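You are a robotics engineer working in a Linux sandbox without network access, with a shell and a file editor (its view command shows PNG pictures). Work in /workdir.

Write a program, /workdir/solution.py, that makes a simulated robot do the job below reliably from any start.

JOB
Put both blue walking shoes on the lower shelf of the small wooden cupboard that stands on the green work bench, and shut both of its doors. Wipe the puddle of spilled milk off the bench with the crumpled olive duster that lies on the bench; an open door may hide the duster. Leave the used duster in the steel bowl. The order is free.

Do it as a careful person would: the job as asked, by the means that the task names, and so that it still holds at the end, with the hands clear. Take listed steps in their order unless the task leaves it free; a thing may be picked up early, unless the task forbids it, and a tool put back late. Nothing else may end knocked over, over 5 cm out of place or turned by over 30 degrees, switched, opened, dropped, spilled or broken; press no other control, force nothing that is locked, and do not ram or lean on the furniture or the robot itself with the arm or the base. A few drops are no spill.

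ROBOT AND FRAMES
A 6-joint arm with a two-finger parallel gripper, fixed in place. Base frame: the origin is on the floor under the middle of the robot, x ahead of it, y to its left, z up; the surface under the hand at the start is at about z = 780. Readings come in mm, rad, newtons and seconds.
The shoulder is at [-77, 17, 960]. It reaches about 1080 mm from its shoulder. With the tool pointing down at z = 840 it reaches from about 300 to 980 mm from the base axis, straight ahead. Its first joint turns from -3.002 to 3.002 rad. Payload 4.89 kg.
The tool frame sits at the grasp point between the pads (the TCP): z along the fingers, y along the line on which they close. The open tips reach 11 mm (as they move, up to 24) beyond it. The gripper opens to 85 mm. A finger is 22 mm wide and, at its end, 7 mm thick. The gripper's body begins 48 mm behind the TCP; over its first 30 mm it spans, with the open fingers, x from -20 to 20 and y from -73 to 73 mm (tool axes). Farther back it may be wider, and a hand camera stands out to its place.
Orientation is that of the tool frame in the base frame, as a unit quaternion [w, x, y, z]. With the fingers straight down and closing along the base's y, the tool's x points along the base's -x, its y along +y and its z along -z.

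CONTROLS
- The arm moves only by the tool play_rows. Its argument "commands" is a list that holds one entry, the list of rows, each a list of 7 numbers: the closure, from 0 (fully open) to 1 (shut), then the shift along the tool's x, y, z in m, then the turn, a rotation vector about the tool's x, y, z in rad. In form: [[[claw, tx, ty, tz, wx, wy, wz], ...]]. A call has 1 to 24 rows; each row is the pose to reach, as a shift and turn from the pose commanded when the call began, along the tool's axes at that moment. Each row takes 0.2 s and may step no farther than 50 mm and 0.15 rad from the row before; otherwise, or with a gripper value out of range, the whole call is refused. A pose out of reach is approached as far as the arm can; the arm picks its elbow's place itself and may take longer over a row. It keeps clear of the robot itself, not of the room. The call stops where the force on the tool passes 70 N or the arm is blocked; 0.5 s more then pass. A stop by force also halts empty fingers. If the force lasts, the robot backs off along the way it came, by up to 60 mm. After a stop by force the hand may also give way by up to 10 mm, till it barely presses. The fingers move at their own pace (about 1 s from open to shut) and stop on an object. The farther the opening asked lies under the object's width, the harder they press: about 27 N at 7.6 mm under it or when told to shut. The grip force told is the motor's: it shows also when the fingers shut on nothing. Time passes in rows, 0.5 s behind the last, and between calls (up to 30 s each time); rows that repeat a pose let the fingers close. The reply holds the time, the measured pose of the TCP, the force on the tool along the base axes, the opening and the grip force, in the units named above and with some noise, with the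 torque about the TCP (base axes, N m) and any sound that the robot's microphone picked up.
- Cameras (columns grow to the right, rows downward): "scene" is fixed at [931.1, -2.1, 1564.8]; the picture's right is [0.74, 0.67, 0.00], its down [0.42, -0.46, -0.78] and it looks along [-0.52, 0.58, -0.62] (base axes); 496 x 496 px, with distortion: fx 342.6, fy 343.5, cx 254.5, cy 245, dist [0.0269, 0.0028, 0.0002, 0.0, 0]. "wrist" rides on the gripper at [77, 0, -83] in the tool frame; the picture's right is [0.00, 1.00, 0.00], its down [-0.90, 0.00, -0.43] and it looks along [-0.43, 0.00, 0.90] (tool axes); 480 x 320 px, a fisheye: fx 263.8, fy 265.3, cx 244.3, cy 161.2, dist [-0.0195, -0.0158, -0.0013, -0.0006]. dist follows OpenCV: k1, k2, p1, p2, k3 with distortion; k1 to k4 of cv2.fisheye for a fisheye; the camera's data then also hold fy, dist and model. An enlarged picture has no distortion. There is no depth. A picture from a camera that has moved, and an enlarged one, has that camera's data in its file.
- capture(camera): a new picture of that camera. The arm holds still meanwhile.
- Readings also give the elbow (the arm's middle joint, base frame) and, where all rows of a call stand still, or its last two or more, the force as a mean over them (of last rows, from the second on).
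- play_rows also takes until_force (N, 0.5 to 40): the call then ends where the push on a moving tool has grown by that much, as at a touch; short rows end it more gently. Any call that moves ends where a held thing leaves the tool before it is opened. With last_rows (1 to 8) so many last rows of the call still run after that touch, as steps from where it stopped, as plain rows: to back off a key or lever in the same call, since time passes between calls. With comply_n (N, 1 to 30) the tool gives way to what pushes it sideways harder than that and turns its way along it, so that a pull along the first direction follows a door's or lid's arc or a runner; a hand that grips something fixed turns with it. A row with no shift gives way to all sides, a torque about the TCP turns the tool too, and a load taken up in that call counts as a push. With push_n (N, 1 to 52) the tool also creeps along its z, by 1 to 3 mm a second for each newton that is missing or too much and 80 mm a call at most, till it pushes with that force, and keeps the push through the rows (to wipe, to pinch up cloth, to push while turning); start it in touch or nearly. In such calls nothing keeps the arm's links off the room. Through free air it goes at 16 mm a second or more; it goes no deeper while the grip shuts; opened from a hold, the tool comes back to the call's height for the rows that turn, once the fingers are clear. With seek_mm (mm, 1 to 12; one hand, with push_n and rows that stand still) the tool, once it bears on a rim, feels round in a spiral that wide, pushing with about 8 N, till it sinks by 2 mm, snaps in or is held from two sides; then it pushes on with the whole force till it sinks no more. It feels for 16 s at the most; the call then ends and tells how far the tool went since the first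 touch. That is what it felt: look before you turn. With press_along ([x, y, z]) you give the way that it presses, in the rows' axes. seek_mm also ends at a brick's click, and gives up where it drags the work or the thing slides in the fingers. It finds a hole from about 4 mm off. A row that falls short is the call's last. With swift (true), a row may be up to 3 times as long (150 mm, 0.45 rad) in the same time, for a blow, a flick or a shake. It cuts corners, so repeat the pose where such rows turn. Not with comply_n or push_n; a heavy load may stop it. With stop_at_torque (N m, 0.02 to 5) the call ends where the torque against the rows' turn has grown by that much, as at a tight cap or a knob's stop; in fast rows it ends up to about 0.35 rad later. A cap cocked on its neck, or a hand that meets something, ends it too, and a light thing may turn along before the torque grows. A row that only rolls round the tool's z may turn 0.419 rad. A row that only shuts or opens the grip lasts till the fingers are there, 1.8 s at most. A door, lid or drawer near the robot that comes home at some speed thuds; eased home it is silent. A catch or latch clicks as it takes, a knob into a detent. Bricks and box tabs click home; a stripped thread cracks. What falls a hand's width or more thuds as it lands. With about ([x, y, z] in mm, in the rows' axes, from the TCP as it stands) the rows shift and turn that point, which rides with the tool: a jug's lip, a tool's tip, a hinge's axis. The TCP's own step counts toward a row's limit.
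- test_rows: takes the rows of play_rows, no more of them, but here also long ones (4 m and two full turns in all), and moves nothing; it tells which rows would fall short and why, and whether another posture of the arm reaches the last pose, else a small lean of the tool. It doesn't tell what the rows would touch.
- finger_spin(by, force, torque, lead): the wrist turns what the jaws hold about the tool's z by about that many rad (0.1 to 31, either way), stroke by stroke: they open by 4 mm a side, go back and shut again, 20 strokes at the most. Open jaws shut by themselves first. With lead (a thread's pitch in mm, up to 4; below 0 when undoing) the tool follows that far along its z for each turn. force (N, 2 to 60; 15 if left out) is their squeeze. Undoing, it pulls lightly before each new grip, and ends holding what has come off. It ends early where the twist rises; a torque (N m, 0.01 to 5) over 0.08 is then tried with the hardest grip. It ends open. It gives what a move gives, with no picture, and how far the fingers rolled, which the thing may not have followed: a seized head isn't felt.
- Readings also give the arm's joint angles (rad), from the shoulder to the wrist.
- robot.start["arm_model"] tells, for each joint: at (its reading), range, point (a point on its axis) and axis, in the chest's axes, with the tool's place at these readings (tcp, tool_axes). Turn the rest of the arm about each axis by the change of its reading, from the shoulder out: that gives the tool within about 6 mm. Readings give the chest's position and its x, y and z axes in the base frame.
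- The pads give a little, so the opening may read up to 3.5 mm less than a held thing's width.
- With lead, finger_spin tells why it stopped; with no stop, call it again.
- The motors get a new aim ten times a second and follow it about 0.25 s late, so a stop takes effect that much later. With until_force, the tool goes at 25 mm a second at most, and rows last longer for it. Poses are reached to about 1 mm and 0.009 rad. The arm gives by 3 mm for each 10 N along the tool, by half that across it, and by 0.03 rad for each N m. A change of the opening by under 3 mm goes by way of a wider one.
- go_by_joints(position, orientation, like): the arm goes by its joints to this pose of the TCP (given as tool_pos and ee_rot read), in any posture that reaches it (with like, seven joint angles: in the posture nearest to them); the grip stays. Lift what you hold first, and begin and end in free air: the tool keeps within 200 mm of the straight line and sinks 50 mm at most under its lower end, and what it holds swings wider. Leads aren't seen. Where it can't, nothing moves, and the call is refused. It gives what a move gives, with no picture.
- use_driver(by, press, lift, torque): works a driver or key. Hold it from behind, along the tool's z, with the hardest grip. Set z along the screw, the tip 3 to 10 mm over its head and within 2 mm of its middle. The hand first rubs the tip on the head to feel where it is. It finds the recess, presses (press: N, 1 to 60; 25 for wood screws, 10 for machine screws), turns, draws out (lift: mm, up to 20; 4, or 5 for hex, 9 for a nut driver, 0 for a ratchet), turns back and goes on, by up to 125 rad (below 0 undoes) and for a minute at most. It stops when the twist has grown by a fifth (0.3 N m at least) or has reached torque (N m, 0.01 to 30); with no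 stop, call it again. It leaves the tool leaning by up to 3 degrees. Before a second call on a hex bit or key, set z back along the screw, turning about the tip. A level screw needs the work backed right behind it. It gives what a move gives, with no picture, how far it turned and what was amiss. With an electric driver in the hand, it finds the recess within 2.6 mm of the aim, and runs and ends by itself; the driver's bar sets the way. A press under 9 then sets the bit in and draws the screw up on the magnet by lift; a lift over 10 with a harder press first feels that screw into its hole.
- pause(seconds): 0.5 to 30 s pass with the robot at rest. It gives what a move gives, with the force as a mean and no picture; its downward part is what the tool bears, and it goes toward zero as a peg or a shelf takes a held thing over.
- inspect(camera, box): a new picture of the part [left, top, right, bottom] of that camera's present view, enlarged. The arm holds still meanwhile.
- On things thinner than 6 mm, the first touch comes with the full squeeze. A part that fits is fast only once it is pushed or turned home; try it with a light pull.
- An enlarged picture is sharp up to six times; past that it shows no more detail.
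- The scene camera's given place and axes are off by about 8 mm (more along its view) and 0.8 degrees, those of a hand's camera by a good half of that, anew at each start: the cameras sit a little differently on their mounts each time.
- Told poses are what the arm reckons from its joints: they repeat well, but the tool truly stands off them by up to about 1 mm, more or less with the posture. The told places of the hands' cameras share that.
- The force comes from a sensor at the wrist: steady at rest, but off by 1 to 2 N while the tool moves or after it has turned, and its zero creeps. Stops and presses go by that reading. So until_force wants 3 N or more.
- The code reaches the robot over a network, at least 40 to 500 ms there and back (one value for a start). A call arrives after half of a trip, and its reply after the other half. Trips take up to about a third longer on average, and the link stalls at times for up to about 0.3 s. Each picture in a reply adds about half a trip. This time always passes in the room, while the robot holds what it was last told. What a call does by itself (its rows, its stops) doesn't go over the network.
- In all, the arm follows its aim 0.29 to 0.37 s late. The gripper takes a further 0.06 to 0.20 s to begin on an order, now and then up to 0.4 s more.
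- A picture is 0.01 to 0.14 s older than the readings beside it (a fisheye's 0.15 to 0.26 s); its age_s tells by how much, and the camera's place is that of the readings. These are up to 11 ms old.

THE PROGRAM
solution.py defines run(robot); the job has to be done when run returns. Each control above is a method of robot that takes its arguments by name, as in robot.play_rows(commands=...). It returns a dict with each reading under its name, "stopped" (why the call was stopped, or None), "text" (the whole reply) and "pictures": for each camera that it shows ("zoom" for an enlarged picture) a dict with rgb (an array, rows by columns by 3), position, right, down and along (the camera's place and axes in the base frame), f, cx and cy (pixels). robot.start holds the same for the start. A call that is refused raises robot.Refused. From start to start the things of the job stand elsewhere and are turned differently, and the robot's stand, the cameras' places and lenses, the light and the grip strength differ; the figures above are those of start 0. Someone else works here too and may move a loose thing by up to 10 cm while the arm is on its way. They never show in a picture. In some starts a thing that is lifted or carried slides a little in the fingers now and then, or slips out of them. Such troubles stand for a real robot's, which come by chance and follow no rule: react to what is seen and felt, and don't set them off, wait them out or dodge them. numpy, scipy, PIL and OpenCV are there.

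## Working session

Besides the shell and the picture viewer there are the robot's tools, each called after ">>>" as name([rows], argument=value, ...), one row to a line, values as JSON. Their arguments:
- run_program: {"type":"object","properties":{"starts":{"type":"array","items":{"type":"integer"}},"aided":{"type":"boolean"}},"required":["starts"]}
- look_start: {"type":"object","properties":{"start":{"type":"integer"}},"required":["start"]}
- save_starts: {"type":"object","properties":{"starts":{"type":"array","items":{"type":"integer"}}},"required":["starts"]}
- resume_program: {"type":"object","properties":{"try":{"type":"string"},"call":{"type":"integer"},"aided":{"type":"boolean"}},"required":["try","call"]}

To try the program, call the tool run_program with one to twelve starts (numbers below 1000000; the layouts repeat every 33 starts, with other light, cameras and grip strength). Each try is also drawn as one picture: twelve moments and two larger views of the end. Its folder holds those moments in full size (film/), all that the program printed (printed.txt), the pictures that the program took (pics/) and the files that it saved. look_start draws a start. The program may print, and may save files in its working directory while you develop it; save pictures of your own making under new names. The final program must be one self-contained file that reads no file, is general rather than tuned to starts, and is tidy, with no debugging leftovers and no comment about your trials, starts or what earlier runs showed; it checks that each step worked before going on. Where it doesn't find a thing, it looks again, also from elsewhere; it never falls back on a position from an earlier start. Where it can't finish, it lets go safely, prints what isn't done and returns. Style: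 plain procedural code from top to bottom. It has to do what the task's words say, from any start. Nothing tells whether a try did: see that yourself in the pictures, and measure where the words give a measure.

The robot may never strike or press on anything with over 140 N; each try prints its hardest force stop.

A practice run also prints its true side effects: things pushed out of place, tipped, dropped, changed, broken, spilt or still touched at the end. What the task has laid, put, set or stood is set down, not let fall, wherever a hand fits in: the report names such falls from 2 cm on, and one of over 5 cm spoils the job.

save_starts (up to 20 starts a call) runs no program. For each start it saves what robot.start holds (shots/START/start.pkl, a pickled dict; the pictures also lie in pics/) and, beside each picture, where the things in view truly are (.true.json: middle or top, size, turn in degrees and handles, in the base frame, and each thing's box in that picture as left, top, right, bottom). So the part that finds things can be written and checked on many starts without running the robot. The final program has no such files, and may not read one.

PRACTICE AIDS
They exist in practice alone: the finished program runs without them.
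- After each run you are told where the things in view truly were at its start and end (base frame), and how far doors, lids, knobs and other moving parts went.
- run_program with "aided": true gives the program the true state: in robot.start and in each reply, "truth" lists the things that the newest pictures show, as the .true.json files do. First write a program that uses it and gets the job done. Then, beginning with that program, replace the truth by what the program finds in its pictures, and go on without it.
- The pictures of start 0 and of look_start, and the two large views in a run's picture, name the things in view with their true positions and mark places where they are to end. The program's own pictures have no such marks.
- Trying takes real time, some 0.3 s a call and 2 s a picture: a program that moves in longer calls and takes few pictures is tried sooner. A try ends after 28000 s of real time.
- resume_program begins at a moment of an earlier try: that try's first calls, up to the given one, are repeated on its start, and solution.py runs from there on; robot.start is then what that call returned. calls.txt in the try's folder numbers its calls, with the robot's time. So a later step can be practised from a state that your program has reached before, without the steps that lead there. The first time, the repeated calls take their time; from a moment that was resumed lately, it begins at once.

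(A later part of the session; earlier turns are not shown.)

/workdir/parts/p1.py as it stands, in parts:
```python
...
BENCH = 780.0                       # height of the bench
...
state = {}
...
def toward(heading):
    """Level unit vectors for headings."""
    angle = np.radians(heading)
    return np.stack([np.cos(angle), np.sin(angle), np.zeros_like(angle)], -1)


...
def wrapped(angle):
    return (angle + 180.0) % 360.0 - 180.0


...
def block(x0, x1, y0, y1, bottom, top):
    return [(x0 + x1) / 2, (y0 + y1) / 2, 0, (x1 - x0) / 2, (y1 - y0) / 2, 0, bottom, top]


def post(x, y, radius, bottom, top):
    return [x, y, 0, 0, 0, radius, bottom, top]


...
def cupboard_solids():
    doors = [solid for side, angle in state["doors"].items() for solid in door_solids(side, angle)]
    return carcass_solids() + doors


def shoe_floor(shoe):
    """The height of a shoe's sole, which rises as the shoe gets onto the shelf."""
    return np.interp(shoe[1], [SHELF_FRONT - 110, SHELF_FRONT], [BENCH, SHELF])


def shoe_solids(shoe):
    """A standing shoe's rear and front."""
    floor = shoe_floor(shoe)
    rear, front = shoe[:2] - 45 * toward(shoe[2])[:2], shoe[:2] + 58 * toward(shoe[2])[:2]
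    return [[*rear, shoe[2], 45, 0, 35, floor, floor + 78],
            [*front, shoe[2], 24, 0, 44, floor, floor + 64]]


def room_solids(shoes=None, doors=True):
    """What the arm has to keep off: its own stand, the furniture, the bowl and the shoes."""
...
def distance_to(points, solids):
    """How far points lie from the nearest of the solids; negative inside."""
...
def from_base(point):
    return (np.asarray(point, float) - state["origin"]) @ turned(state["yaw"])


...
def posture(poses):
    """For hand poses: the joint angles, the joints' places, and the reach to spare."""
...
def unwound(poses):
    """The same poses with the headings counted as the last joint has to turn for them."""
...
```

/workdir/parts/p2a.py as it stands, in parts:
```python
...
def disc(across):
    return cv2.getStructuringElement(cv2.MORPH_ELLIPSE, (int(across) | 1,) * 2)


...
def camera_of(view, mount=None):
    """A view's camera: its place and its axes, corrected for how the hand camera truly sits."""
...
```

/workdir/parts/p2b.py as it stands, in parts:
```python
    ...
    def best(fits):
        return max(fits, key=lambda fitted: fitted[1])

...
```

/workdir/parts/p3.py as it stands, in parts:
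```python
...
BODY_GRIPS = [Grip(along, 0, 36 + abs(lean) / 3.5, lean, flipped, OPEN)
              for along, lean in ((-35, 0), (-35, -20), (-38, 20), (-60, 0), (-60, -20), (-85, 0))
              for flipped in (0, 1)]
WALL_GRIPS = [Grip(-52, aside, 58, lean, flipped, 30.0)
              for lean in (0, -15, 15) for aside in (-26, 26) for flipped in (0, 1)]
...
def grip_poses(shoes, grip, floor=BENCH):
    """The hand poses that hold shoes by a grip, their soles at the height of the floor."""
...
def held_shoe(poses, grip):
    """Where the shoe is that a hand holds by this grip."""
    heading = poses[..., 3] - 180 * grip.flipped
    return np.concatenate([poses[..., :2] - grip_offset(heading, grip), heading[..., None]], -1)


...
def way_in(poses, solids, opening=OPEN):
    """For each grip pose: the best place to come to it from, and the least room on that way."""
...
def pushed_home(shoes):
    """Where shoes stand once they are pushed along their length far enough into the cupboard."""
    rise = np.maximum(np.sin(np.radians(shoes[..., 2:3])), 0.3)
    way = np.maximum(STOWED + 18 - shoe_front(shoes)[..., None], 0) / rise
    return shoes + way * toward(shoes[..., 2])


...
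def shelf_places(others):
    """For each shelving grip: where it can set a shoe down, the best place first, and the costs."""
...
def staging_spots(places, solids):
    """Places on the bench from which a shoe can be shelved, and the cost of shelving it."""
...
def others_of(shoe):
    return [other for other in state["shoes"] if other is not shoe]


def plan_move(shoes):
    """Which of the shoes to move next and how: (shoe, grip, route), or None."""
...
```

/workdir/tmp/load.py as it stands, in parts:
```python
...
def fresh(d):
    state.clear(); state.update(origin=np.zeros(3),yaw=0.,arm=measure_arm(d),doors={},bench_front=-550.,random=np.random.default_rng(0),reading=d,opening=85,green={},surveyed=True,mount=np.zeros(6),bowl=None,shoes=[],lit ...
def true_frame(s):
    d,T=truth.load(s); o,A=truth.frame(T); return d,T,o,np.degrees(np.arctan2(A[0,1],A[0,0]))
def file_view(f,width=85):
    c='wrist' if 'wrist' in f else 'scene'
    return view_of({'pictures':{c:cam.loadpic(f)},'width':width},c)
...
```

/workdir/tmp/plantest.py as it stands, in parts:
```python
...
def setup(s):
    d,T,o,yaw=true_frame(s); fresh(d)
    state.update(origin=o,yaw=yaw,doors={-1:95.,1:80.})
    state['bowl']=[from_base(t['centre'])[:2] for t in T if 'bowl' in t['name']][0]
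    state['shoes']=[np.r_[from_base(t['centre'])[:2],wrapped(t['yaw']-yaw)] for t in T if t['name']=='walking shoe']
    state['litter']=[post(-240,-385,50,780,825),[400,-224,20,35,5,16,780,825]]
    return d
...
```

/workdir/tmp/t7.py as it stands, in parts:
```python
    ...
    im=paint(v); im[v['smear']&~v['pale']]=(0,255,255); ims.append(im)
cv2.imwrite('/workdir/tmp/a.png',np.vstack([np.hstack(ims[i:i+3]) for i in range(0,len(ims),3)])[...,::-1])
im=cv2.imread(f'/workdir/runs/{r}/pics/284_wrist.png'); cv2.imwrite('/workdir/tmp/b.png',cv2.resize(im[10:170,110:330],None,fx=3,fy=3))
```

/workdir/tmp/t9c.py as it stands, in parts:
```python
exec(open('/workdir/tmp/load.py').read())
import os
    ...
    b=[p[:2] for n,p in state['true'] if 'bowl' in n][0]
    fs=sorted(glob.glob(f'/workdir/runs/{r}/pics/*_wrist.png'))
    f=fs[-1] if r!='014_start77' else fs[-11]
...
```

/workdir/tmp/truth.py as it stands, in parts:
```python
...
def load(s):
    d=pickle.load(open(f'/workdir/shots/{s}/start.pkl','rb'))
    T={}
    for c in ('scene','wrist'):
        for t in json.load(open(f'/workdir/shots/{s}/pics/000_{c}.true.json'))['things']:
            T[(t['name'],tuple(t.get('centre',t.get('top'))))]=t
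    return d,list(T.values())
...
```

>>> run_program(starts=[51,52,54,55,56,58,59,60,61,62,65,66])

```text
start 51: the program ran to its end; ended at 387 s after 160 calls; force stops 0; side effects: none; picture: runs/015_start51/film.png
truly, at the start (base frame, mm): walking shoe middle [403.0, -262.0, 819.0], turned -45.0 degrees; walking shoe middle [253.0, -348.0, 819.0], turned 167.0 degrees; left small cupboard door middle [704.0, -277.0, 1002.0], turned to 95.0 degrees (shut 0.0, open 112.0); right small cupboard door middle [331.0, -652.0, 1002.0], turned to 80.0 degrees (shut 0.0, open 112.0); olive duster middle [771.0, -157.0, 793.0], its own corners [[858.0, -157.0, 781.0], [760.0, -88.0, 782.0], [709.0, -137.0, 782.0], [791.0, -227.0, 782.0]], 36% lying open; steel water bowl middle [662.0, 120.0, 813.0], turned -22.0 degrees; school shoe middle [881.0, -67.0, 815.0], turned -41.0 degrees
truly, at the end (base frame, mm): left small cupboard door middle [695.0, -470.0, 1002.0], turned to -0.0 degrees (shut 0.0, open 112.0); right small cupboard door middle [498.0, -667.0, 1002.0], turned to -0.0 degrees (shut 0.0, open 112.0); olive duster middle [656.0, 117.0, 805.0], its own corners [[664.0, 104.0, 788.0], [636.0, 127.0, 789.0], [636.0, 86.0, 788.0], [684.0, 105.0, 788.0]], 23% lying open; steel water bowl middle [662.0, 120.0, 813.0], turned -22.0 degrees; school shoe middle [881.0, -67.0, 815.0], turned -41.0 degrees; school shoe middle [957.0, 11.0, 815.0], turned -41.0 degrees; dark shoe brush middle [891.0, -283.0, 799.0], turned -129.0 degrees
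truly, parts that move: left small cupboard door turns from 0 (shut) to 112 (open) degrees: 95 at the start, -0 to 95 on the way, -0 at the end; right small cupboard door turns from 0 (shut) to 112 (open) degrees: 80 at the start, 0 to 80 on the way, -0 at the end

start 52: the program ran to its end; ended at 473 s after 173 calls; force stops 0; side effects: none; picture: runs/015_start52/film.png
truly, at the start (base frame, mm): walking shoe middle [473.0, 464.0, 819.0], turned 70.0 degrees; walking shoe middle [613.0, 183.0, 819.0], turned -104.0 degrees; left small cupboard door middle [419.0, 704.0, 1002.0], turned to 95.0 degrees (shut 0.0, open 112.0); right small cupboard door middle [794.0, 331.0, 1002.0], turned to 80.0 degrees (shut 0.0, open 112.0); olive duster middle [298.0, 771.0, 793.0], its own corners [[298.0, 858.0, 781.0], [230.0, 759.0, 782.0], [279.0, 709.0, 782.0], [369.0, 791.0, 782.0]], 36% lying open; steel water bowl middle [80.0, 667.0, 813.0], turned -133.0 degrees
truly, at the end (base frame, mm): left small cupboard door middle [611.0, 695.0, 1002.0], turned to -0.0 degrees (shut 0.0, open 112.0); right small cupboard door middle [808.0, 498.0, 1002.0], turned to -0.0 degrees (shut 0.0, open 112.0); olive duster middle [76.0, 675.0, 804.0], its own corners [[51.0, 629.0, 790.0], [91.0, 685.0, 792.0], [121.0, 710.0, 799.0], [55.0, 682.0, 788.0]], 20% lying open; steel water bowl middle [80.0, 667.0, 813.0], turned -133.0 degrees
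truly, parts that move: left small cupboard door turns from 0 (shut) to 112 (open) degrees: 95 at the start, -0 to 95 on the way, -0 at the end; right small cupboard door turns from 0 (shut) to 112 (open) degrees: 80 at the start, 0 to 80 on the way, -0 at the end; surface cleaner bottle trigger turns from 0 (shut) to 20 (open) degrees: -0 at the start, -0 to -0 on the way, -0 at the end

start 54: the program ran to its end; ended at 511 s after 211 calls; force stops 0; side effects: none; picture: runs/015_start54/film.png
truly, at the start (base frame, mm): walking shoe middle [442.0, 290.0, 819.0], turned -151.0 degrees; small cupboard lower shelf top [852.0, 598.0, 798.0], turned -45.0 degrees; walking shoe middle [501.0, 73.0, 819.0], turned 40.0 degrees; left small cupboard door middle [418.0, 562.0, 1002.0], turned to 95.0 degrees (shut 0.0, open 112.0); right small cupboard door middle [794.0, 189.0, 1002.0], turned to 80.0 degrees (shut 0.0, open 112.0); olive duster middle [298.0, 630.0, 793.0], its own corners [[298.0, 717.0, 781.0], [229.0, 618.0, 782.0], [278.0, 568.0, 782.0], [368.0, 650.0, 782.0]], 36% lying open; steel water bowl middle [-11.0, 583.0, 813.0], turned -97.0 degrees
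truly, at the end (base frame, mm): left small cupboard door middle [611.0, 554.0, 1002.0], turned to -0.0 degrees (shut 0.0, open 112.0); right small cupboard door middle [808.0, 357.0, 1002.0], turned to -0.0 degrees (shut 0.0, open 112.0); olive duster middle [-3.0, 585.0, 805.0], its own corners [[16.0, 606.0, 788.0], [-6.0, 536.0, 788.0], [20.0, 558.0, 788.0], [-5.0, 625.0, 788.0]], 21% lying open; steel water bowl middle [-11.0, 583.0, 813.0], turned -97.0 degrees; school shoe middle [130.0, 816.0, 815.0], turned 49.0 degrees; school shoe middle [209.0, 740.0, 815.0], turned 49.0 degrees; flat sandal middle [25.0, 927.0, 807.0], turned 33.0 degrees
truly, parts that move: left small cupboard door turns from 0 (shut) to 112 (open) degrees: 95 at the start, -0 to 95 on the way, -0 at the end; right small cupboard door turns from 0 (shut) to 112 (open) degrees: 80 at the start, -0 to 80 on the way, -0 at the end; right bench drawer slides from 0 (shut) to 330 (open) mm: 0 at the start, 0 to 0 on the way, 0 at the end; middle bench drawer slides from 0 (shut) to 330 (open) mm: 0 at the start, 0 to 0 on the way, 0 at the end; surface cleaner bottle trigger turns from 0 (shut) to 20 (open) degrees: -0 at the start, -0 to -0 on the way, -0 at the end; left bench drawer slides from 0 (shut) to 330 (open) mm: 0 at the start, 0 to 0 on the way, 0 at the end

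start 55: the program ran to its end; ended at 393 s after 146 calls; force stops 0; side effects: none; picture: runs/015_start55/film.png
truly, at the start (base frame, mm): walking shoe middle [397.0, 468.0, 819.0], turned -156.0 degrees; small cupboard lower shelf top [781.0, 739.0, 798.0], turned -45.0 degrees; walking shoe middle [408.0, 191.0, 819.0], turned 74.0 degrees; left small cupboard door middle [348.0, 704.0, 1002.0], turned to 95.0 degrees (shut 0.0, open 112.0); right small cupboard door middle [723.0, 331.0, 1002.0], turned to 80.0 degrees (shut 0.0, open 112.0); olive duster middle [228.0, 771.0, 793.0], its own corners [[228.0, 858.0, 781.0], [159.0, 759.0, 782.0], [208.0, 709.0, 782.0], [298.0, 791.0, 782.0]], 36% lying open; steel water bowl middle [-2.0, 623.0, 813.0], turned 30.0 degrees
truly, at the end (base frame, mm): left small cupboard door middle [541.0, 695.0, 1002.0], turned to -0.0 degrees (shut 0.0, open 112.0); right small cupboard door middle [737.0, 498.0, 1002.0], turned to -0.0 degrees (shut 0.0, open 112.0); olive duster middle [2.0, 621.0, 805.0], its own corners [[17.0, 629.0, 792.0], [4.0, 568.0, 798.0], [23.0, 608.0, 788.0], [-12.0, 669.0, 789.0]], 20% lying open; steel water bowl middle [-2.0, 623.0, 813.0], turned 30.0 degrees; school shoe middle [138.0, 881.0, 815.0], turned 49.0 degrees; school shoe middle [60.0, 957.0, 815.0], turned 49.0 degrees; dark shoe brush middle [354.0, 891.0, 799.0], turned -39.0 degrees
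truly, parts that move: left small cupboard door turns from 0 (shut) to 112 (open) degrees: 95 at the start, -0 to 95 on the way, -0 at the end; right small cupboard door turns from 0 (shut) to 112 (open) degrees: 80 at the start, 0 to 80 on the way, -0 at the end; middle bench drawer slides from 0 (shut) to 330 (open) mm: 0 at the start, 0 to 0 on the way, 0 at the end; right bench drawer slides from 0 (shut) to 330 (open) mm: 0 at the start, 0 to 0 on the way, 0 at the end; surface cleaner bottle trigger turns from 0 (shut) to 20 (open) degrees: -0 at the start, -0 to -0 on the way, -0 at the end

start 56: the program ran to its end; ended at 439 s after 155 calls; force stops 0; side effects: none; picture: runs/015_start56/film.png
truly, at the start (base frame, mm): walking shoe middle [288.0, -422.0, 819.0], turned -54.0 degrees; small cupboard lower shelf top [668.0, -923.0, 798.0], turned -135.0 degrees; walking shoe middle [124.0, -701.0, 819.0], turned 53.0 degrees; left small cupboard door middle [633.0, -489.0, 1002.0], turned to 95.0 degrees (shut 0.0, open 112.0); right small cupboard door middle [260.0, -864.0, 1002.0], turned to 80.0 degrees (shut 0.0, open 112.0); olive duster middle [700.0, -369.0, 793.0], its own corners [[788.0, -369.0, 781.0], [689.0, -300.0, 782.0], [639.0, -349.0, 782.0], [720.0, -439.0, 782.0]], 36% lying open; steel water bowl middle [605.0, -157.0, 813.0], turned -42.0 degrees
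truly, at the end (base frame, mm): left small cupboard door middle [624.0, -682.0, 1002.0], turned to -0.0 degrees (shut 0.0, open 112.0); right small cupboard door middle [428.0, -879.0, 1002.0], turned to -0.0 degrees (shut 0.0, open 112.0); olive duster middle [596.0, -158.0, 802.0], its own corners [[608.0, -194.0, 789.0], [569.0, -145.0, 788.0], [570.0, -189.0, 789.0], [650.0, -148.0, 788.0]], 22% lying open; steel water bowl middle [605.0, -157.0, 813.0], turned -42.0 degrees; school shoe middle [810.0, -280.0, 815.0], turned -41.0 degrees; school shoe middle [887.0, -201.0, 815.0], turned -41.0 degrees; dark shoe brush middle [820.0, -495.0, 799.0], turned -129.0 degrees
truly, parts that move: left small cupboard door turns from 0 (shut) to 112 (open) degrees: 95 at the start, -0 to 95 on the way, -0 at the end; right small cupboard door turns from 0 (shut) to 112 (open) degrees: 80 at the start, 0 to 80 on the way, -0 at the end; right bench drawer slides from 0 (shut) to 330 (open) mm: 0 at the start, 0 to 0 on the way, 0 at the end; middle bench drawer slides from 0 (shut) to 330 (open) mm: 0 at the start, 0 to 0 on the way, 0 at the end; surface cleaner bottle trigger turns from 0 (shut) to 20 (open) degrees: -0 at the start, -0 to -0 on the way, -0 at the end; left bench drawer slides from 0 (shut) to 330 (open) mm: 0 at the start, 0 to 0 on the way, 0 at the end

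start 58: the program ran to its end; ended at 441 s after 182 calls; force stops 0; side effects: none; picture: runs/015_start58/film.png
truly, at the start (base frame, mm): walking shoe middle [473.0, 10.0, 819.0], turned 159.0 degrees; small cupboard lower shelf top [1125.0, -80.0, 798.0], turned -90.0 degrees; walking shoe middle [639.0, -226.0, 819.0], turned 38.0 degrees; left small cupboard door middle [794.0, 202.0, 1002.0], turned to 95.0 degrees (shut 0.0, open 112.0); right small cupboard door middle [795.0, -327.0, 1002.0], turned to 80.0 degrees (shut 0.0, open 112.0); olive duster middle [756.0, 334.0, 793.0], its own corners [[818.0, 396.0, 781.0], [699.0, 375.0, 782.0], [699.0, 305.0, 782.0], [820.0, 299.0, 782.0]], 36% lying open; steel water bowl middle [499.0, 383.0, 813.0], turned 97.0 degrees
truly, at the end (base frame, mm): left small cupboard door middle [924.0, 59.0, 1002.0], turned to -0.0 degrees (shut 0.0, open 112.0); right small cupboard door middle [924.0, -219.0, 1002.0], turned to -0.0 degrees (shut 0.0, open 112.0); olive duster middle [497.0, 375.0, 805.0], its own corners [[490.0, 393.0, 789.0], [485.0, 359.0, 790.0], [479.0, 384.0, 788.0], [535.0, 411.0, 788.0]], 22% lying open; steel water bowl middle [499.0, 383.0, 813.0], turned 97.0 degrees; school shoe middle [771.0, 475.0, 815.0], turned 4.0 degrees; school shoe middle [769.0, 585.0, 815.0], turned 4.0 degrees; dark shoe brush middle [930.0, 330.0, 799.0], turned -84.0 degrees
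truly, parts that move: left small cupboard door turns from 0 (shut) to 112 (open) degrees: 95 at the start, -0 to 95 on the way, -0 at the end; right small cupboard door turns from 0 (shut) to 112 (open) degrees: 80 at the start, -0 to 80 on the way, -0 at the end; right bench drawer slides from 0 (shut) to 330 (open) mm: 0 at the start, 0 to 0 on the way, 0 at the end; middle bench drawer slides from 0 (shut) to 330 (open) mm: 0 at the start, 0 to 0 on the way, 0 at the end; surface cleaner bottle trigger turns from 0 (shut) to 20 (open) degrees: -0 at the start, -0 to -0 on the way, -0 at the end

start 59: the program ran to its end; ended at 414 s after 169 calls; force stops 0; side effects: none; picture: runs/015_start59/film.png
truly, at the start (base frame, mm): walking shoe middle [772.0, -43.0, 819.0], turned 3.0 degrees; small cupboard lower shelf top [1125.0, -80.0, 798.0], turned -90.0 degrees; walking shoe middle [545.0, -338.0, 819.0], turned 127.0 degrees; left small cupboard door middle [794.0, 202.0, 1002.0], turned to 95.0 degrees (shut 0.0, open 112.0); right small cupboard door middle [795.0, -327.0, 1002.0], turned to 80.0 degrees (shut 0.0, open 112.0); olive duster middle [756.0, 334.0, 793.0], its own corners [[818.0, 396.0, 781.0], [699.0, 375.0, 782.0], [699.0, 305.0, 782.0], [820.0, 299.0, 782.0]], 36% lying open; steel water bowl middle [466.0, 521.0, 813.0], turned -46.0 degrees
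truly, at the end (base frame, mm): left small cupboard door middle [924.0, 59.0, 1002.0], turned to -0.0 degrees (shut 0.0, open 112.0); right small cupboard door middle [924.0, -219.0, 1002.0], turned to -0.0 degrees (shut 0.0, open 112.0); olive duster middle [463.0, 523.0, 804.0], its own corners [[472.0, 533.0, 793.0], [444.0, 498.0, 789.0], [466.0, 523.0, 788.0], [480.0, 550.0, 788.0]], 21% lying open; steel water bowl middle [466.0, 521.0, 813.0], turned -46.0 degrees
truly, parts that move: left small cupboard door turns from 0 (shut) to 112 (open) degrees: 95 at the start, -0 to 95 on the way, -0 at the end; right small cupboard door turns from 0 (shut) to 112 (open) degrees: 80 at the start, 0 to 80 on the way, -0 at the end; right bench drawer slides from 0 (shut) to 330 (open) mm: 0 at the start, 0 to 0 on the way, 0 at the end; middle bench drawer slides from 0 (shut) to 330 (open) mm: 0 at the start, 0 to 0 on the way, 0 at the end; surface cleaner bottle trigger turns from 0 (shut) to 20 (open) degrees: -0 at the start, -0 to -0 on the way, -0 at the end; left bench drawer slides from 0 (shut) to 330 (open) mm: 0 at the start, 0 to 0 on the way, 0 at the end

start 60: the program ran to its end; ended at 474 s after 170 calls; force stops 0; side effects: none; picture: runs/015_start60/film.png
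truly, at the start (base frame, mm): walking shoe middle [574.0, 422.0, 819.0], turned -154.0 degrees; walking shoe middle [561.0, -10.0, 819.0], turned 72.0 degrees; left small cupboard door middle [419.0, 562.0, 1002.0], turned to 95.0 degrees (shut 0.0, open 112.0); right small cupboard door middle [794.0, 189.0, 1002.0], turned to 80.0 degrees (shut 0.0, open 112.0); olive duster middle [298.0, 630.0, 793.0], its own corners [[298.0, 717.0, 781.0], [230.0, 618.0, 782.0], [279.0, 568.0, 782.0], [369.0, 649.0, 782.0]], 36% lying open; steel water bowl middle [51.0, 536.0, 813.0], turned -176.0 degrees; school shoe middle [209.0, 740.0, 815.0], turned 49.0 degrees; tie of the olive duster middle [371.0, 697.0, 782.0]; dark shoe brush middle [424.0, 750.0, 799.0], turned -39.0 degrees
truly, at the end (base frame, mm): left small cupboard door middle [611.0, 553.0, 1002.0], turned to -0.0 degrees (shut 0.0, open 112.0); right small cupboard door middle [808.0, 357.0, 1002.0], turned to -0.0 degrees (shut 0.0, open 112.0); olive duster middle [54.0, 534.0, 804.0], its own corners [[57.0, 548.0, 788.0], [79.0, 509.0, 788.0], [36.0, 515.0, 789.0], [52.0, 566.0, 788.0]], 23% lying open; steel water bowl middle [51.0, 536.0, 813.0], turned -176.0 degrees; school shoe middle [209.0, 740.0, 815.0], turned 49.0 degrees; school shoe middle [130.0, 816.0, 815.0], turned 49.0 degrees; flat sandal middle [26.0, 927.0, 807.0], turned 33.0 degrees; dark shoe brush middle [424.0, 750.0, 799.0], turned -39.0 degrees
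truly, parts that move: left small cupboard door turns from 0 (shut) to 112 (open) degrees: 95 at the start, -0 to 95 on the way, -0 at the end; right small cupboard door turns from 0 (shut) to 112 (open) degrees: 80 at the start, 0 to 80 on the way, -0 at the end; right bench drawer slides from 0 (shut) to 330 (open) mm: 0 at the start, 0 to 0 on the way, 0 at the end; surface cleaner bottle trigger turns from 0 (shut) to 20 (open) degrees: -0 at the start, -0 to -0 on the way, -0 at the end

start 61: the program ran to its end; ended at 413 s after 172 calls; force stops 0; side effects: none; picture: runs/015_start61/film.png
truly, at the start (base frame, mm): walking shoe middle [434.0, -543.0, 819.0], turned 128.0 degrees; small cupboard lower shelf top [668.0, -923.0, 798.0], turned -135.0 degrees; walking shoe middle [111.0, -636.0, 819.0], turned 82.0 degrees; left small cupboard door middle [633.0, -489.0, 1002.0], turned to 95.0 degrees (shut 0.0, open 112.0); right small cupboard door middle [260.0, -864.0, 1002.0], turned to 80.0 degrees (shut 0.0, open 112.0); olive duster middle [700.0, -369.0, 793.0], its own corners [[788.0, -369.0, 781.0], [689.0, -300.0, 782.0], [639.0, -349.0, 782.0], [720.0, -439.0, 782.0]], 36% lying open; steel water bowl middle [554.0, -174.0, 813.0], turned 46.0 degrees; tie of the olive duster middle [767.0, -441.0, 782.0]
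truly, at the end (base frame, mm): left small cupboard door middle [624.0, -682.0, 1002.0], turned to -0.0 degrees (shut 0.0, open 112.0); right small cupboard door middle [428.0, -879.0, 1002.0], turned to -0.0 degrees (shut 0.0, open 112.0); olive duster middle [550.0, -174.0, 806.0], its own corners [[563.0, -196.0, 788.0], [499.0, -181.0, 797.0], [526.0, -195.0, 788.0], [600.0, -167.0, 788.0]], 21% lying open; steel water bowl middle [554.0, -174.0, 813.0], turned 46.0 degrees; school shoe middle [810.0, -280.0, 815.0], turned -41.0 degrees
truly, parts that move: left small cupboard door turns from 0 (shut) to 112 (open) degrees: 95 at the start, -0 to 95 on the way, -0 at the end; right small cupboard door turns from 0 (shut) to 112 (open) degrees: 80 at the start, 0 to 80 on the way, -0 at the end; surface cleaner bottle trigger turns from 0 (shut) to 20 (open) degrees: -0 at the start, -0 to -0 on the way, -0 at the end

start 62: the program ran to its end; ended at 402 s after 147 calls; force stops 0; side effects: none; picture: runs/015_start62/film.png
truly, at the start (base frame, mm): walking shoe middle [823.0, -60.0, 819.0], turned -29.0 degrees; walking shoe middle [579.0, -315.0, 819.0], turned -89.0 degrees; left small cupboard door middle [844.0, 251.0, 1002.0], turned to 95.0 degrees (shut 0.0, open 112.0); right small cupboard door middle [845.0, -278.0, 1002.0], turned to 80.0 degrees (shut 0.0, open 112.0); olive duster middle [806.0, 384.0, 793.0], its own corners [[868.0, 446.0, 781.0], [749.0, 425.0, 782.0], [749.0, 354.0, 782.0], [870.0, 348.0, 782.0]], 36% lying open; steel water bowl middle [562.0, 416.0, 813.0], turned 19.0 degrees
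truly, at the end (base frame, mm): left small cupboard door middle [974.0, 109.0, 1002.0], turned to -0.0 degrees (shut 0.0, open 112.0); right small cupboard door middle [974.0, -169.0, 1002.0], turned to -0.0 degrees (shut 0.0, open 112.0); olive duster middle [568.0, 426.0, 804.0], its own corners [[549.0, 453.0, 789.0], [581.0, 437.0, 795.0], [598.0, 452.0, 791.0], [541.0, 450.0, 797.0]], 19% lying open; steel water bowl middle [562.0, 416.0, 813.0], turned 19.0 degrees; tie of the olive duster middle [557.0, 461.0, 800.0]
truly, parts that move: left small cupboard door turns from 0 (shut) to 112 (open) degrees: 95 at the start, -0 to 95 on the way, -0 at the end; right small cupboard door turns from 0 (shut) to 112 (open) degrees: 80 at the start, 0 to 80 on the way, -0 at the end; surface cleaner bottle trigger turns from 0 (shut) to 20 (open) degrees: -0 at the start, -0 to -0 on the way, -0 at the end

start 65: the program ran to its end; ended at 435 s after 175 calls; force stops 0; side effects: none; picture: runs/015_start65/film.png
truly, at the start (base frame, mm): walking shoe middle [534.0, -58.0, 819.0], turned -177.0 degrees; small cupboard lower shelf top [1125.0, -80.0, 798.0], turned -90.0 degrees; walking shoe middle [681.0, -222.0, 819.0], turned 19.0 degrees; left small cupboard door middle [794.0, 201.0, 1002.0], turned to 95.0 degrees (shut 0.0, open 112.0); right small cupboard door middle [795.0, -328.0, 1002.0], turned to 80.0 degrees (shut 0.0, open 112.0); olive duster middle [756.0, 334.0, 793.0], its own corners [[818.0, 396.0, 781.0], [699.0, 375.0, 782.0], [699.0, 304.0, 782.0], [820.0, 298.0, 782.0]], 36% lying open; steel water bowl middle [445.0, 493.0, 813.0], turned 170.0 degrees
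truly, at the end (base frame, mm): left small cupboard door middle [924.0, 59.0, 1002.0], turned to -0.0 degrees (shut 0.0, open 112.0); right small cupboard door middle [924.0, -219.0, 1002.0], turned to -0.0 degrees (shut 0.0, open 112.0); olive duster middle [442.0, 483.0, 806.0], its own corners [[468.0, 501.0, 788.0], [422.0, 449.0, 795.0], [433.0, 451.0, 788.0], [484.0, 520.0, 788.0]], 22% lying open; steel water bowl middle [445.0, 493.0, 813.0], turned 170.0 degrees; school shoe middle [771.0, 475.0, 815.0], turned 4.0 degrees; school shoe middle [769.0, 585.0, 815.0], turned 4.0 degrees; flat sandal middle [774.0, 737.0, 807.0], turned -12.0 degrees
truly, parts that move: left small cupboard door turns from 0 (shut) to 112 (open) degrees: 95 at the start, -0 to 95 on the way, -0 at the end; right small cupboard door turns from 0 (shut) to 112 (open) degrees: 80 at the start, 0 to 80 on the way, -0 at the end; surface cleaner bottle trigger turns from 0 (shut) to 20 (open) degrees: -0 at the start, -0 to -0 on the way, -0 at the end

start 66: the program ran to its end; ended at 455 s after 158 calls; force stops 0; side effects: none; picture: runs/015_start66/film.png
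truly, at the start (base frame, mm): walking shoe middle [452.0, 589.0, 819.0], turned 84.0 degrees; small cupboard lower shelf top [530.0, 1175.0, 798.0], turned 0.0 degrees; walking shoe middle [693.0, 459.0, 819.0], turned 0.0 degrees; left small cupboard door middle [248.0, 844.0, 1002.0], turned to 95.0 degrees (shut 0.0, open 112.0); right small cupboard door middle [777.0, 845.0, 1002.0], turned to 80.0 degrees (shut 0.0, open 112.0); olive duster middle [116.0, 806.0, 793.0], its own corners [[54.0, 868.0, 781.0], [75.0, 749.0, 782.0], [145.0, 749.0, 782.0], [151.0, 870.0, 782.0]], 36% lying open; steel water bowl middle [26.0, 522.0, 813.0], turned 128.0 degrees
truly, at the end (base frame, mm): left small cupboard door middle [391.0, 974.0, 1002.0], turned to -0.0 degrees (shut 0.0, open 112.0); right small cupboard door middle [669.0, 974.0, 1002.0], turned to -0.0 degrees (shut 0.0, open 112.0); olive duster middle [13.0, 523.0, 806.0], its own corners [[64.0, 507.0, 788.0], [0.0, 535.0, 788.0], [-18.0, 543.0, 789.0], [9.0, 476.0, 788.0]], 21% lying open; steel water bowl middle [26.0, 522.0, 813.0], turned 128.0 degrees; school shoe middle [-25.0, 821.0, 815.0], turned 94.0 degrees; school shoe middle [-135.0, 819.0, 815.0], turned 94.0 degrees; flat sandal middle [-287.0, 824.0, 807.0], turned 78.0 degrees
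truly, parts that move: left small cupboard door turns from 0 (shut) to 112 (open) degrees: 95 at the start, -0 to 95 on the way, -0 at the end; right small cupboard door turns from 0 (shut) to 112 (open) degrees: 80 at the start, -0 to 80 on the way, -0 at the end; middle bench drawer slides from 0 (shut) to 330 (open) mm: 0 at the start, 0 to 0 on the way, 0 at the end; right bench drawer slides from 0 (shut) to 330 (open) mm: 0 at the start, 0 to 0 on the way, 0 at the end; surface cleaner bottle trigger turns from 0 (shut) to 20 (open) degrees: -0 at the start, -0 to -0 on the way, -0 at the end; left bench drawer slides from 0 (shut) to 330 (open) mm: 0 at the start, 0 to 0 on the way, 0 at the end
```

```bash
cd /workdir; for s in 51 52 54 55 56 58 59 60 61 62 65 66; do L=runs/015_start$s/log.txt; echo "== $s $(grep -c " move " $L) moves; $(grep "carried False\|failed\|milk\|in bowl\|70 N\|thud" $L | sed 's/^\[[0-9|]*\] //' | cut -c1-70 | tr '\n' ';') $(grep " shoes " $L | tail -1)"; done; for s in 54; do grep -v "survey\|down \|tip " runs/015_start$s/log.txt | sed 's/np.float64//g; s/stopped in row//' | cut -c1-130 | head -42; done
```

```text
== 51 3 moves; carried False [ -81.1 -332.1   89. ] 67.2 48.8;milk 0 0 ;in bowl [-532.5 -442.5] 0.57 0.0; [195|205] shoes [-68.1 177.1  91.1] [ 44.9 173.   83.3]
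== 52 3 moves; milk 505 82 [-198.2 -396.4];milk 120 10 [-240.2 -415.8];milk 3 3 [-225.8 -294.2];in bowl [-497.5 -387.5] 0.5 0.0; [243|253] shoes [-78.7 172.8  89.3] [ 55.1 173.5  77.1]
== 54 6 moves; carried False [  82.1 -248.8   87.2] 68.5 46.1;carried False [  81.8 -263.2   86.8] 68.0 53.1;carried False [  -3.9 -284.3  -80.9] 66.9 52.0;milk 28 0 [-332.7 -340.9];milk 0 0 ;in bowl [-597.5 -417.5] 0.56 725.0; [301|318] shoes [  2.  177.5  93. ] [-120.7  176.    86.1]
== 55 2 moves; milk 0 0 ;in bowl [-472.5 -432.5] 0.54 0.0; [186|198] shoes [-174.2  176.1   97.5] [-57.2 178.3  92.8]
== 56 3 moves; milk 0 0 ;in bowl [-497.5 -387.5] 0.59 0.0; [220|236] shoes [-30.8 175.1  93.4] [-154.2  176.3   88.7]
== 58 4 moves; milk 0 0 ;in bowl [-457.5 -422.5] 0.65 0.0; [244|264] shoes [ 11.1 174.6  97.5] [-93.3 176.   89.1]
== 59 3 moves; milk 0 0 ;in bowl [-597.5 -457.5] 0.56 0.0; [216|230] shoes [ 54.9 180.6  85. ] [-93.6 174.6  88.6]
== 60 3 moves; milk 0 0 ;in bowl [-522.5 -407.5] 0.61 0.0; [255|269] shoes [ -4.7 175.6  88.9] [-137.1  176.1   95. ]
== 61 3 moves; milk 0 0 ;in bowl [-447.5 -407.5] 0.57 4175.0;in bowl [-447.5 -407.5] 0.56 0.0; [211|223] shoes [-162.6  173.8   93.7] [-14.9 178.2  93.3]
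== 62 2 moves; milk 312 310 [-195.2 -395. ];milk 5 5 [-270.5 -413.5];in bowl [-447.5 -412.5] 0.5 0.0; [187|182] shoes [-71.2 172.7  94.4] [ 43.  172.   84.9]
== 65 3 moves; milk 45 0 [-338.7 -391.9];milk 0 0 ;in bowl [-572.5 -477.5] 0.61 125.0; [227|245] shoes [ 10.6 177.9  92.5] [-101.9  175.9   90. ]
== 66 2 moves; milk 339 339 [-189.4 -401.7];milk 20 20 [-232.  -427.5];milk 0 0 ;in bowl [-502.5 -452.5] 0.48 0.0; [236|236] shoes [-157.5  177.3   90.2] [-40.1 171.4  75.4]
[29|36] shoes [ 123.9 -421.    85.1] [ -71.9 -307.   252.8]
[29|36] move [ 123.9 -421.    85.1] (-38, 0, 44, 28, 0, 85) [-130.   77.   90.] 3
[35|42] hover [ 123.9 -421.    85.1] [ 123.1 -414.5   85.4] 0.88
[54|61]    ! [  80.2 -286.8  868.1   87.2   28.4] w 46.1 [3.0, 4.9, 10.3]  8: TOUCH 
[54|61] carried False [  82.1 -248.8   87.2] 68.5 46.1
[56|63]    ! [  79.9 -287.1  871.5   87.3   28.5] w 40.8 [-1.2, 1.6, 8.6]  2: TOUCH 
[66|77] shoes [  82.1 -265.5   87.3] [ -74.5 -307.6  251.5]
[66|78] move [  82.1 -265.5   87.3] (-38, 0, 44, 28, 0, 85) [-130.   77.   90.] 3
[72|84] hover [  82.1 -265.5   87.3] [  82.  -263.    86.7] 0.9
[84|95] carried False [  81.8 -263.2   86.8] 68.0 53.1
[85|96]    ! [  79.6 -301.2  863.8   86.8   28.2] w 52.8 [0.3, 0.4, 0.7]  3: TOUCH 
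[94|107] shoes [  82.2 -268.7   87.5] [ -74.5 -307.8  251.6]
[94|108] move [  82.2 -268.7   87.5] (-38, 0, 44, 28, 0, 85) [-130.   77.   90.] 3
[100|114] hover [  82.2 -268.7   87.5] [  82.3 -265.6   87. ] 0.91
[130|144] carried True [-129.9   77.7   90.4] 68.0 68.0
[132|148]    ! [-129.4   39.3  842.5   89.8   28.3] w 68.0 [-0.9, 0.4, -0.4]  9: TOUCH 
[146|166] shoes [-128.8   77.2   89.7] [ -72.3 -305.   252.4]
[173|191] shoes [-123.8  175.6   88.1] [ -71.7 -306.7  252.8]
[173|194] move [ -71.7 -306.7  252.8] (-35, 0, 36, 0, 1, 85) [ -20. -160. -210.] 2
[181|200] hover [ -71.7 -306.7  252.8] [ -45.  -322.2  295. ] 0.49
[190|211] shoes [-122.8  175.3   87.2] [ -17.7 -315.9  260.4]
[190|211] move [ -17.7 -315.9  260.4] (-38, 0, 44, 28, 0, 85) [ 5. 77. 90.] 2
[202|221] hover [ -17.7 -315.9  260.4] [ -18.4 -322.1  261.2] 0.72
[215|234]    ! [  -9.9 -246.8  865.3  -80.9   28.3] w 52.0 [2.8, 0.3, 2.9]  4: TOUCH 
[215|234] carried False [  -3.9 -284.3  -80.9] 66.9 52.0
[216|235]    ! [ -10.1 -247.   865.3  -80.8   28.2] w 52.0 [0.0, -0.1, 0.5]  2: TOUCH 
[235|254] shoes [-120.6  175.4   86.1] [  -8.3 -285.9  271.9]
[235|255] move [  -8.3 -285.9  271.9] (-38, 0, 44, 28, 0, 85) [ 5. 77. 90.] 2
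[247|263] hover [  -8.3 -285.9  271.9] [  -7.5 -291.1  272.4] 0.66
[271|281] carried True [ 5.7 76.8 90.2] 66.9 66.9
[274|284]    ! [  5.6  39.2 842.   90.1  28.6] w 66.9 [0.0, 0.1, 0.7]  9: TOUCH 
[282|292] shoes [10.2 81.5 88.6] [-120.7  175.5   86. ]
[301|318] shoes [  2.  177.5  93. ] [-120.7  176.    86.1]
[308|324] doors {-1: (95.0), 1: (81.0)}
[308|324] door -1 95.0 [[  40.   90.   55. 1100.  248.]] 16.28
[339|353]    ! [ -22.6  -35.  1113.1   89.9   55.1] w 0.0 [-0.9, -0.7, -0.1]  13: TOUCH click
[345|359] doors {-1: (0.0), 1: (81.0)}
[345|360] door 1 81.0 [[ 120.   90.   55. 1100.  248.]] 15.86
[367|379]    ! [  23.2  -39.8 1112.5   90.7   55.2] w 0.0 [-0.6, 0.3, -0.3]  click
[369|380]    ! [  22.6  -35.1 1113.    89.6   55. ] w 0.0 [-1.1, -0.2, 0.4]  7: TOUCH 
[374|386] doors {-1: (0.0), 1: (0.0)}
[386|398] puddle [-240.1 -382.5] 215 bowl [-597.5 -417.5]
```

```bash
cd /workdir && ls runs/015_start51/film; python3 - <<'E'
from PIL import Image
import glob
print([Image.open(f).size for f in sorted(glob.glob('/workdir/runs/015_start51/film/*'))])
E
```

```text
00_0s.png
01_17s.png
02_39s.png
03_58s.png
04_95s.png
05_115s.png
06_151s.png
07_188s.png
08_230s.png
09_276s.png
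10_335s.png
11_387s.png
[(640, 400), (640, 400), (640, 400), (640, 400), (640, 400), (640, 400), (640, 400), (640, 400), (640, 400), (640, 400), (640, 400), (640, 400)]
```

```bash
cd /workdir && cat > tmp/bench.py <<'E'
# ortho crops of the puddle's place: first picture before, darkest-of-last-looks after
exec(open('/workdir/tmp/load.py').read())
def ortho(v,xs,ys):
    p=v['picture']; place,axes=camera_of(v)
    P=np.dstack([*np.meshgrid(xs,ys),np.full((len(ys),len(xs)),BENCH)])
    d=(P-place)@axes; r=np.hypot(d[...,0],d[...,1])+1e-9; th=np.arctan2(r,d[...,2])
    k=p['dist']; td=th*(1+k[0]*th**2+k[1]*th**4+k[2]*th**6+k[3]*th**8)
    u=(p['cx']+p['f']*td*d[...,0]/r).astype(np.float32); w=(p['cy']+p['fy']*td*d[...,1]/r).astype(np.float32)
    im=cv2.remap(p['rgb'],u,w,cv2.INTER_LINEAR)
    cloth=ndimage.binary_dilation(ndimage.binary_opening(v['olive']|v['wood'],disc(5)),disc(13))
    ok=cv2.remap((v['free']&~cloth).astype(np.uint8),u,w,cv2.INTER_NEAREST)>0
    return im,ok&(th<1.0)
tiles=[]
for r in sys.argv[1:]:
    s=int(r.split('start')[1])%33; d,T,o,yaw=true_frame(s); fresh(d); state.update(origin=o,yaw=yaw,doors={-1:0.,1:0.})
    fs=sorted(glob.glob(r+'/pics/*_wrist.png')); file_view(fs[0])
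    xs,ys=np.arange(-420,-60,1.0),np.arange(-220,-550,-1.0)
    num=lambda f:int(f.split('/')[-1][:3])
    k=max(i for i in range(1,len(fs)) if num(fs[i])-num(fs[i-1])>=20 )
    out=np.zeros((len(ys),len(xs),3),np.uint8); done=np.zeros(out.shape[:2],bool); best=np.full(done.shape,1e9)
    for f in fs[k:]:
        state['reading']={'width':85 if f==fs[-1] else 0}
        v=file_view(f); im,ok=ortho(v,xs,ys)
        far=np.linalg.norm(np.dstack(np.meshgrid(xs,ys))-camera_of(v)[0][:2],axis=2)+3000*cv2.GaussianBlur((im.mean(2)>np.median(im.mean(2)[ok])*1.35).astype(np.float32),(0,0),20) if ok.any() else best
        use=ok&(far<best); out[use]=im[use]; best[use]=far[use]
    out=np.ascontiguousarray(out); cv2.circle(out,(180,162),45,(255,0,0),1); cv2.putText(out,r.split('/')[-1],(4,16),0,0.55,(255,255,0),1); tiles.append(out)
while len(tiles)%4: tiles.append(tiles[0]*0)
cv2.imwrite('/workdir/tmp/a.png',np.vstack([np.hstack(tiles[i:i+4]) for i in range(0,len(tiles),4)])[...,::-1])
E
python3 tmp/bench.py runs/015_start*
```

```text
(no output)
```

View /workdir/tmp/a.png

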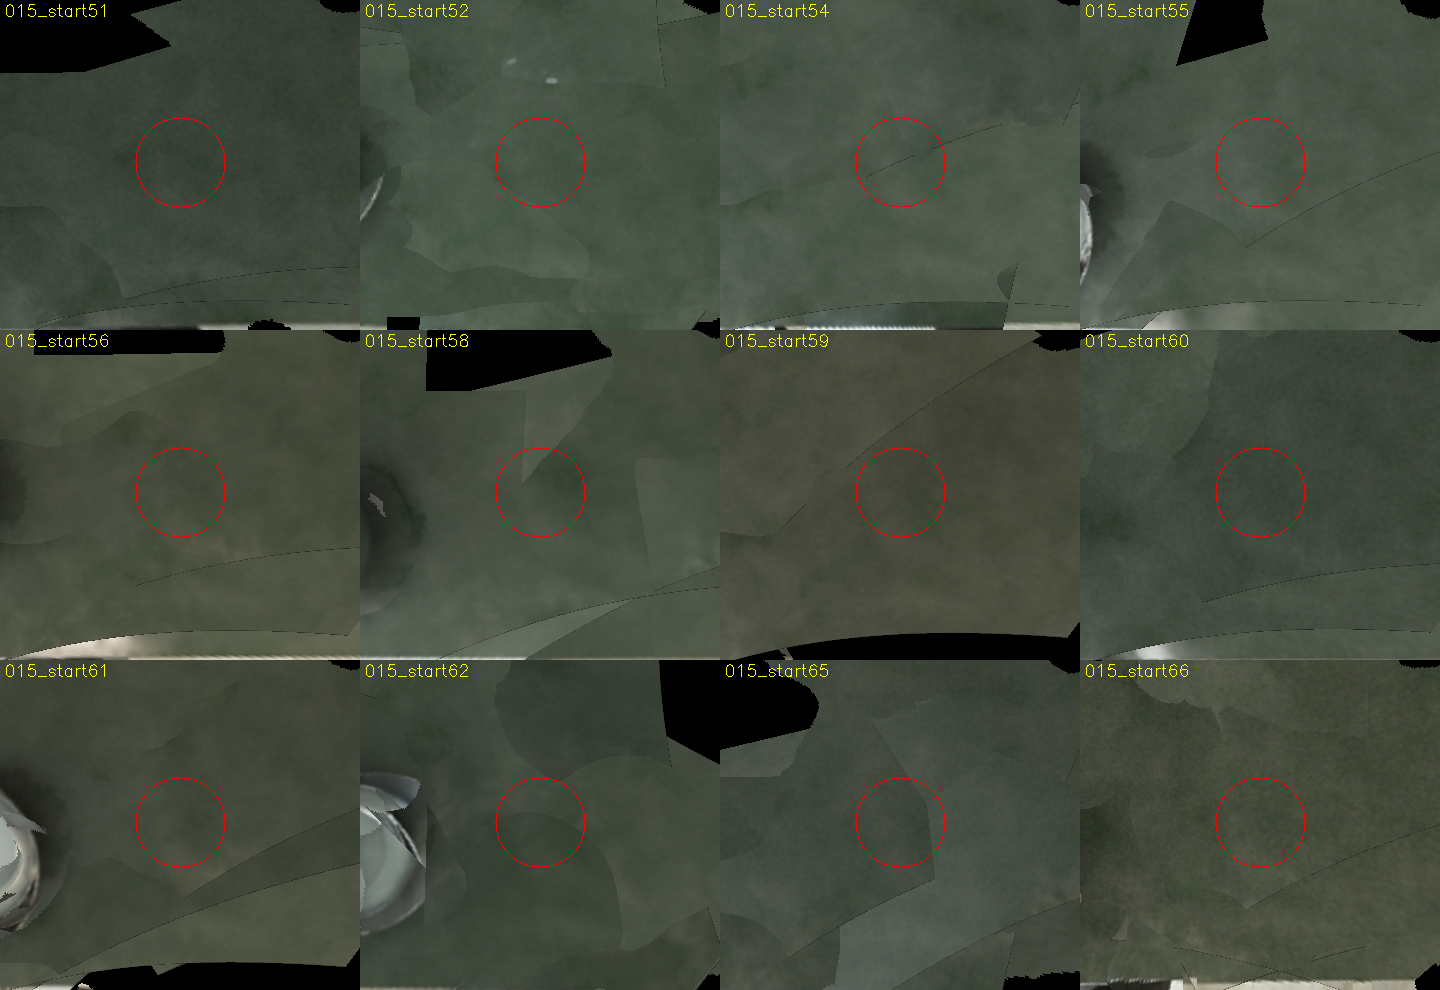

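```bash
cd /workdir && cat > tmp/mc.py <<'E'
exec(open('/workdir/tmp/plantest.py').read().split("if __name__")[0])
import pickle
def outline(shoe):
    a=np.linspace(0,2*np.pi,24,endpoint=False); pts=[]
    for al,r in zip([-90,-55,-20,15,45,70,92],[35,35,35,39,44,43,35]):
        pts.append(shoe[:2]+al*toward(shoe[2])[:2]+r*np.c_[np.cos(a),np.sin(a)])
    p=np.vstack(pts); return np.c_[p,np.full(len(p),810)]
def fits(shoe,others,gap=2):
    sol=cupboard_solids()+[block(-280,280,0,390,780,900),post(*state['bowl'],85,780,846),post(-240,-383,45,780,846),post(-412,-163,65,780,846),[400,-224,20,35,5,16,780,825]]
    for o in others: sol+=shoe_solids(o)
    p=outline(shoe); return distance_to(p,sol).min()>gap and p[:,1].min()>-560
def simulate():
    out=''; worst=0
    for k in range(7):
        todo=[x for x in state['shoes'] if x[1]<100]
        if not todo: return True,out,worst
        t=time.time(); p=plan_move(todo); worst=max(worst,time.time()-t)
        if p is None: return False,out+' FAIL',worst
        shoe,grip,route=p; place=held_shoe(route[-1],grip); place[2]=wrapped(place[2])
        out+=f' | {shoe}->{place}{"W" if grip.aside else ""} z{route[0,2]-grip.height-780:.0f}'
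        state['shoes']=others_of(shoe)+[pushed_home(place) if place[1]>-50 else place]
    return False,out+' LOOP',worst
if __name__=='__main__':
    allsh=[]
    for s in range(33): setup(s); allsh.append(sorted(state['shoes'],key=lambda x:x[0]))
    A=np.array([a for a in allsh if len(a)==2]); lo,hi=A.min(0),A.max(0)
    seed=int(sys.argv[1]); rng=np.random.default_rng(seed); fails=[]
    if seed==0: print(lo,hi)
    n=0
    for it in range(int(sys.argv[2])):
        s=int(rng.integers(33)); setup(s); shoes=[]
        for k in range(2):
            for _ in range(500):
                sh=np.r_[A[rng.integers(len(A)),k,:2]+rng.normal(0,25,2),rng.uniform(-180,180)]
                if fits(sh,shoes): shoes.append(sh); break
        if it%2:
            for _ in range(200):
                k=int(rng.integers(2)); sh=shoes[k]+np.r_[rng.uniform(50,100)*toward(rng.uniform(0,360))[:2],rng.normal(0,8)]
                if fits(sh,[shoes[1-k]]): shoes[k]=sh; break
        state['shoes']=list(shoes)
        ok,out,worst=simulate(); n+=1
        if not ok or 'z55' in out or 'z100' in out: print(s,from_base(state['arm']['foot'])[:2],np.array(shoes).ravel(),out,f'{worst:.0f}s',flush=True)
        if not ok: fails.append((s,shoes))
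    print('n',n,'fails',len(fails)); pickle.dump(fails,open(f'/workdir/tmp/fails{seed}.pkl','wb'))
E
export OMP_NUM_THREADS=1 OPENBLAS_NUM_THREADS=1; (timeout 560 python3 tmp/mc.py 0 70 > tmp/mc0.txt & timeout 560 python3 tmp/mc.py 1 70 > tmp/mc1.txt; wait); cat tmp/mc0.txt tmp/mc1.txt | cut -c1-260
```

```text
[[-191. -451. -180.]
 [ -63. -515. -179.]] [[ 141. -119.  164.]
 [ 315. -176.  159.]]
31 [-587. -831.] [ -92. -154. -146.  139. -203.  -85.]  | [ -92. -154. -146.]->[-100. -160.  150.] z40 | [-100. -160.  150.]->[-130.   77.   90.] z40 FAIL 3s
1 [-587. -832.] [ -34. -388.   24.  291. -394. -114.]  | [ -34. -388.   24.]->[-130.   77.   90.] z40 FAIL 3s
n 70 fails 2
n 70 fails 0
```

```bash
cd /workdir && cat > tmp/mc2.py <<'E'
exec(open('/workdir/tmp/mc.py').read().split("if __name__")[0])
for f in sys.argv[1:]:
  for s,shoes in pickle.load(open(f,'rb')):
    setup(s); state['shoes']=list(shoes); ok,out,w=simulate(); print(s,from_base(state['arm']['foot'])[:2],np.array(shoes).ravel(),out)
    if ok: continue
    for shoe in state['shoes']:
        if shoe[1]>100: continue
        solids=room_solids(others_of(shoe))
        print('  ',shoe,'rooms',[int(way_in(unwound(grip_poses(shoe,g,shoe_floor(shoe))),solids,g.opening)[1][0]) for g in BODY_GRIPS+WALL_GRIPS])
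        print('   spare',[int(posture(grip_poses(shoe,g,shoe_floor(shoe))[None])[2][0]) for g in BODY_GRIPS+WALL_GRIPS])
        pl=shelf_places(others_of(shoe)); print('   places',[len(v[0]) for v in pl.values()],'staging',len(staging_spots(pl,solids)[0]))
E
python3 tmp/mc2.py tmp/fails0.pkl; python3 - <<'E'
exec(open('/workdir/tmp/plantest.py').read().split("if __name__")[0])
import collections
rows=collections.defaultdict(list)
for s in range(33):
    setup(s); rows[tuple(np.round(from_base(state['arm']['foot'])[:2],-1).astype(int).tolist())].append((s,max(state['shoes'],key=lambda x:x[0]).round().astype(int).tolist()))
for k in sorted(rows): print(k,rows[k])
E
```

```text
(-590, -830) [(1, [315, -402, 22]), (4, [99, -176, 19]), (12, [-21, -343, 1]), (31, [122, -361, 3])]
(-470, -970) [(0, [163, -515, 0])]
(-230, -810) [(6, [89, -435, 67])]
(-220, -880) [(2, [285, -377, -177]), (13, [30, -464, 151]), (20, [73, -231, 82]), (23, [228, -340, -172]), (28, [191, -396, -143])]
(-180, -660) [(15, [-63, -493, -179])]
(-140, -780) [(21, [122, -418, 85]), (27, [223, -434, 117])]
(-130, -860) [(14, [152, -328, 115])]
(-130, -810) [(5, [297, -454, 2])]
(-80, -860) [(3, [239, -387, 68]), (9, [246, -438, 37]), (25, [146, -285, 128]), (26, [258, -379, -143]), (32, [142, -243, 109])]
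(-40, -880) [(7, [147, -447, 36]), (8, [204, -471, 14]), (10, [178, -276, -83]), (17, [220, -438, -39]), (19, [224, -361, -59])]
(-30, -910) [(24, [158, -309, -14]), (29, [285, -395, 1])]
(-20, -780) [(18, [88, -399, -58])]
(10, -830) [(11, [83, -293, 159]), (22, [124, -450, 119])]
(20, -760) [(16, [63, -263, -92])]
(20, -660) [(30, [134, -273, 66])]Traceback (most recent call last):
  File "/workdir/tmp/mc2.py", line 1, in <module>
    exec(open('/workdir/tmp/mc.py').read().split("if __name__")[0])
    ~~~~^^^^^^^^^^^^^^^^^^^^^^^^^^^^^^^^^^^^^^^^^^^^^^^^^^^^^^^^^^^
  File "<string>", line 1
    exec(open('/workdir/tmp/plantest.py').read().split("
                                                       ^
SyntaxError: unterminated string literal (detected at line 1)
```

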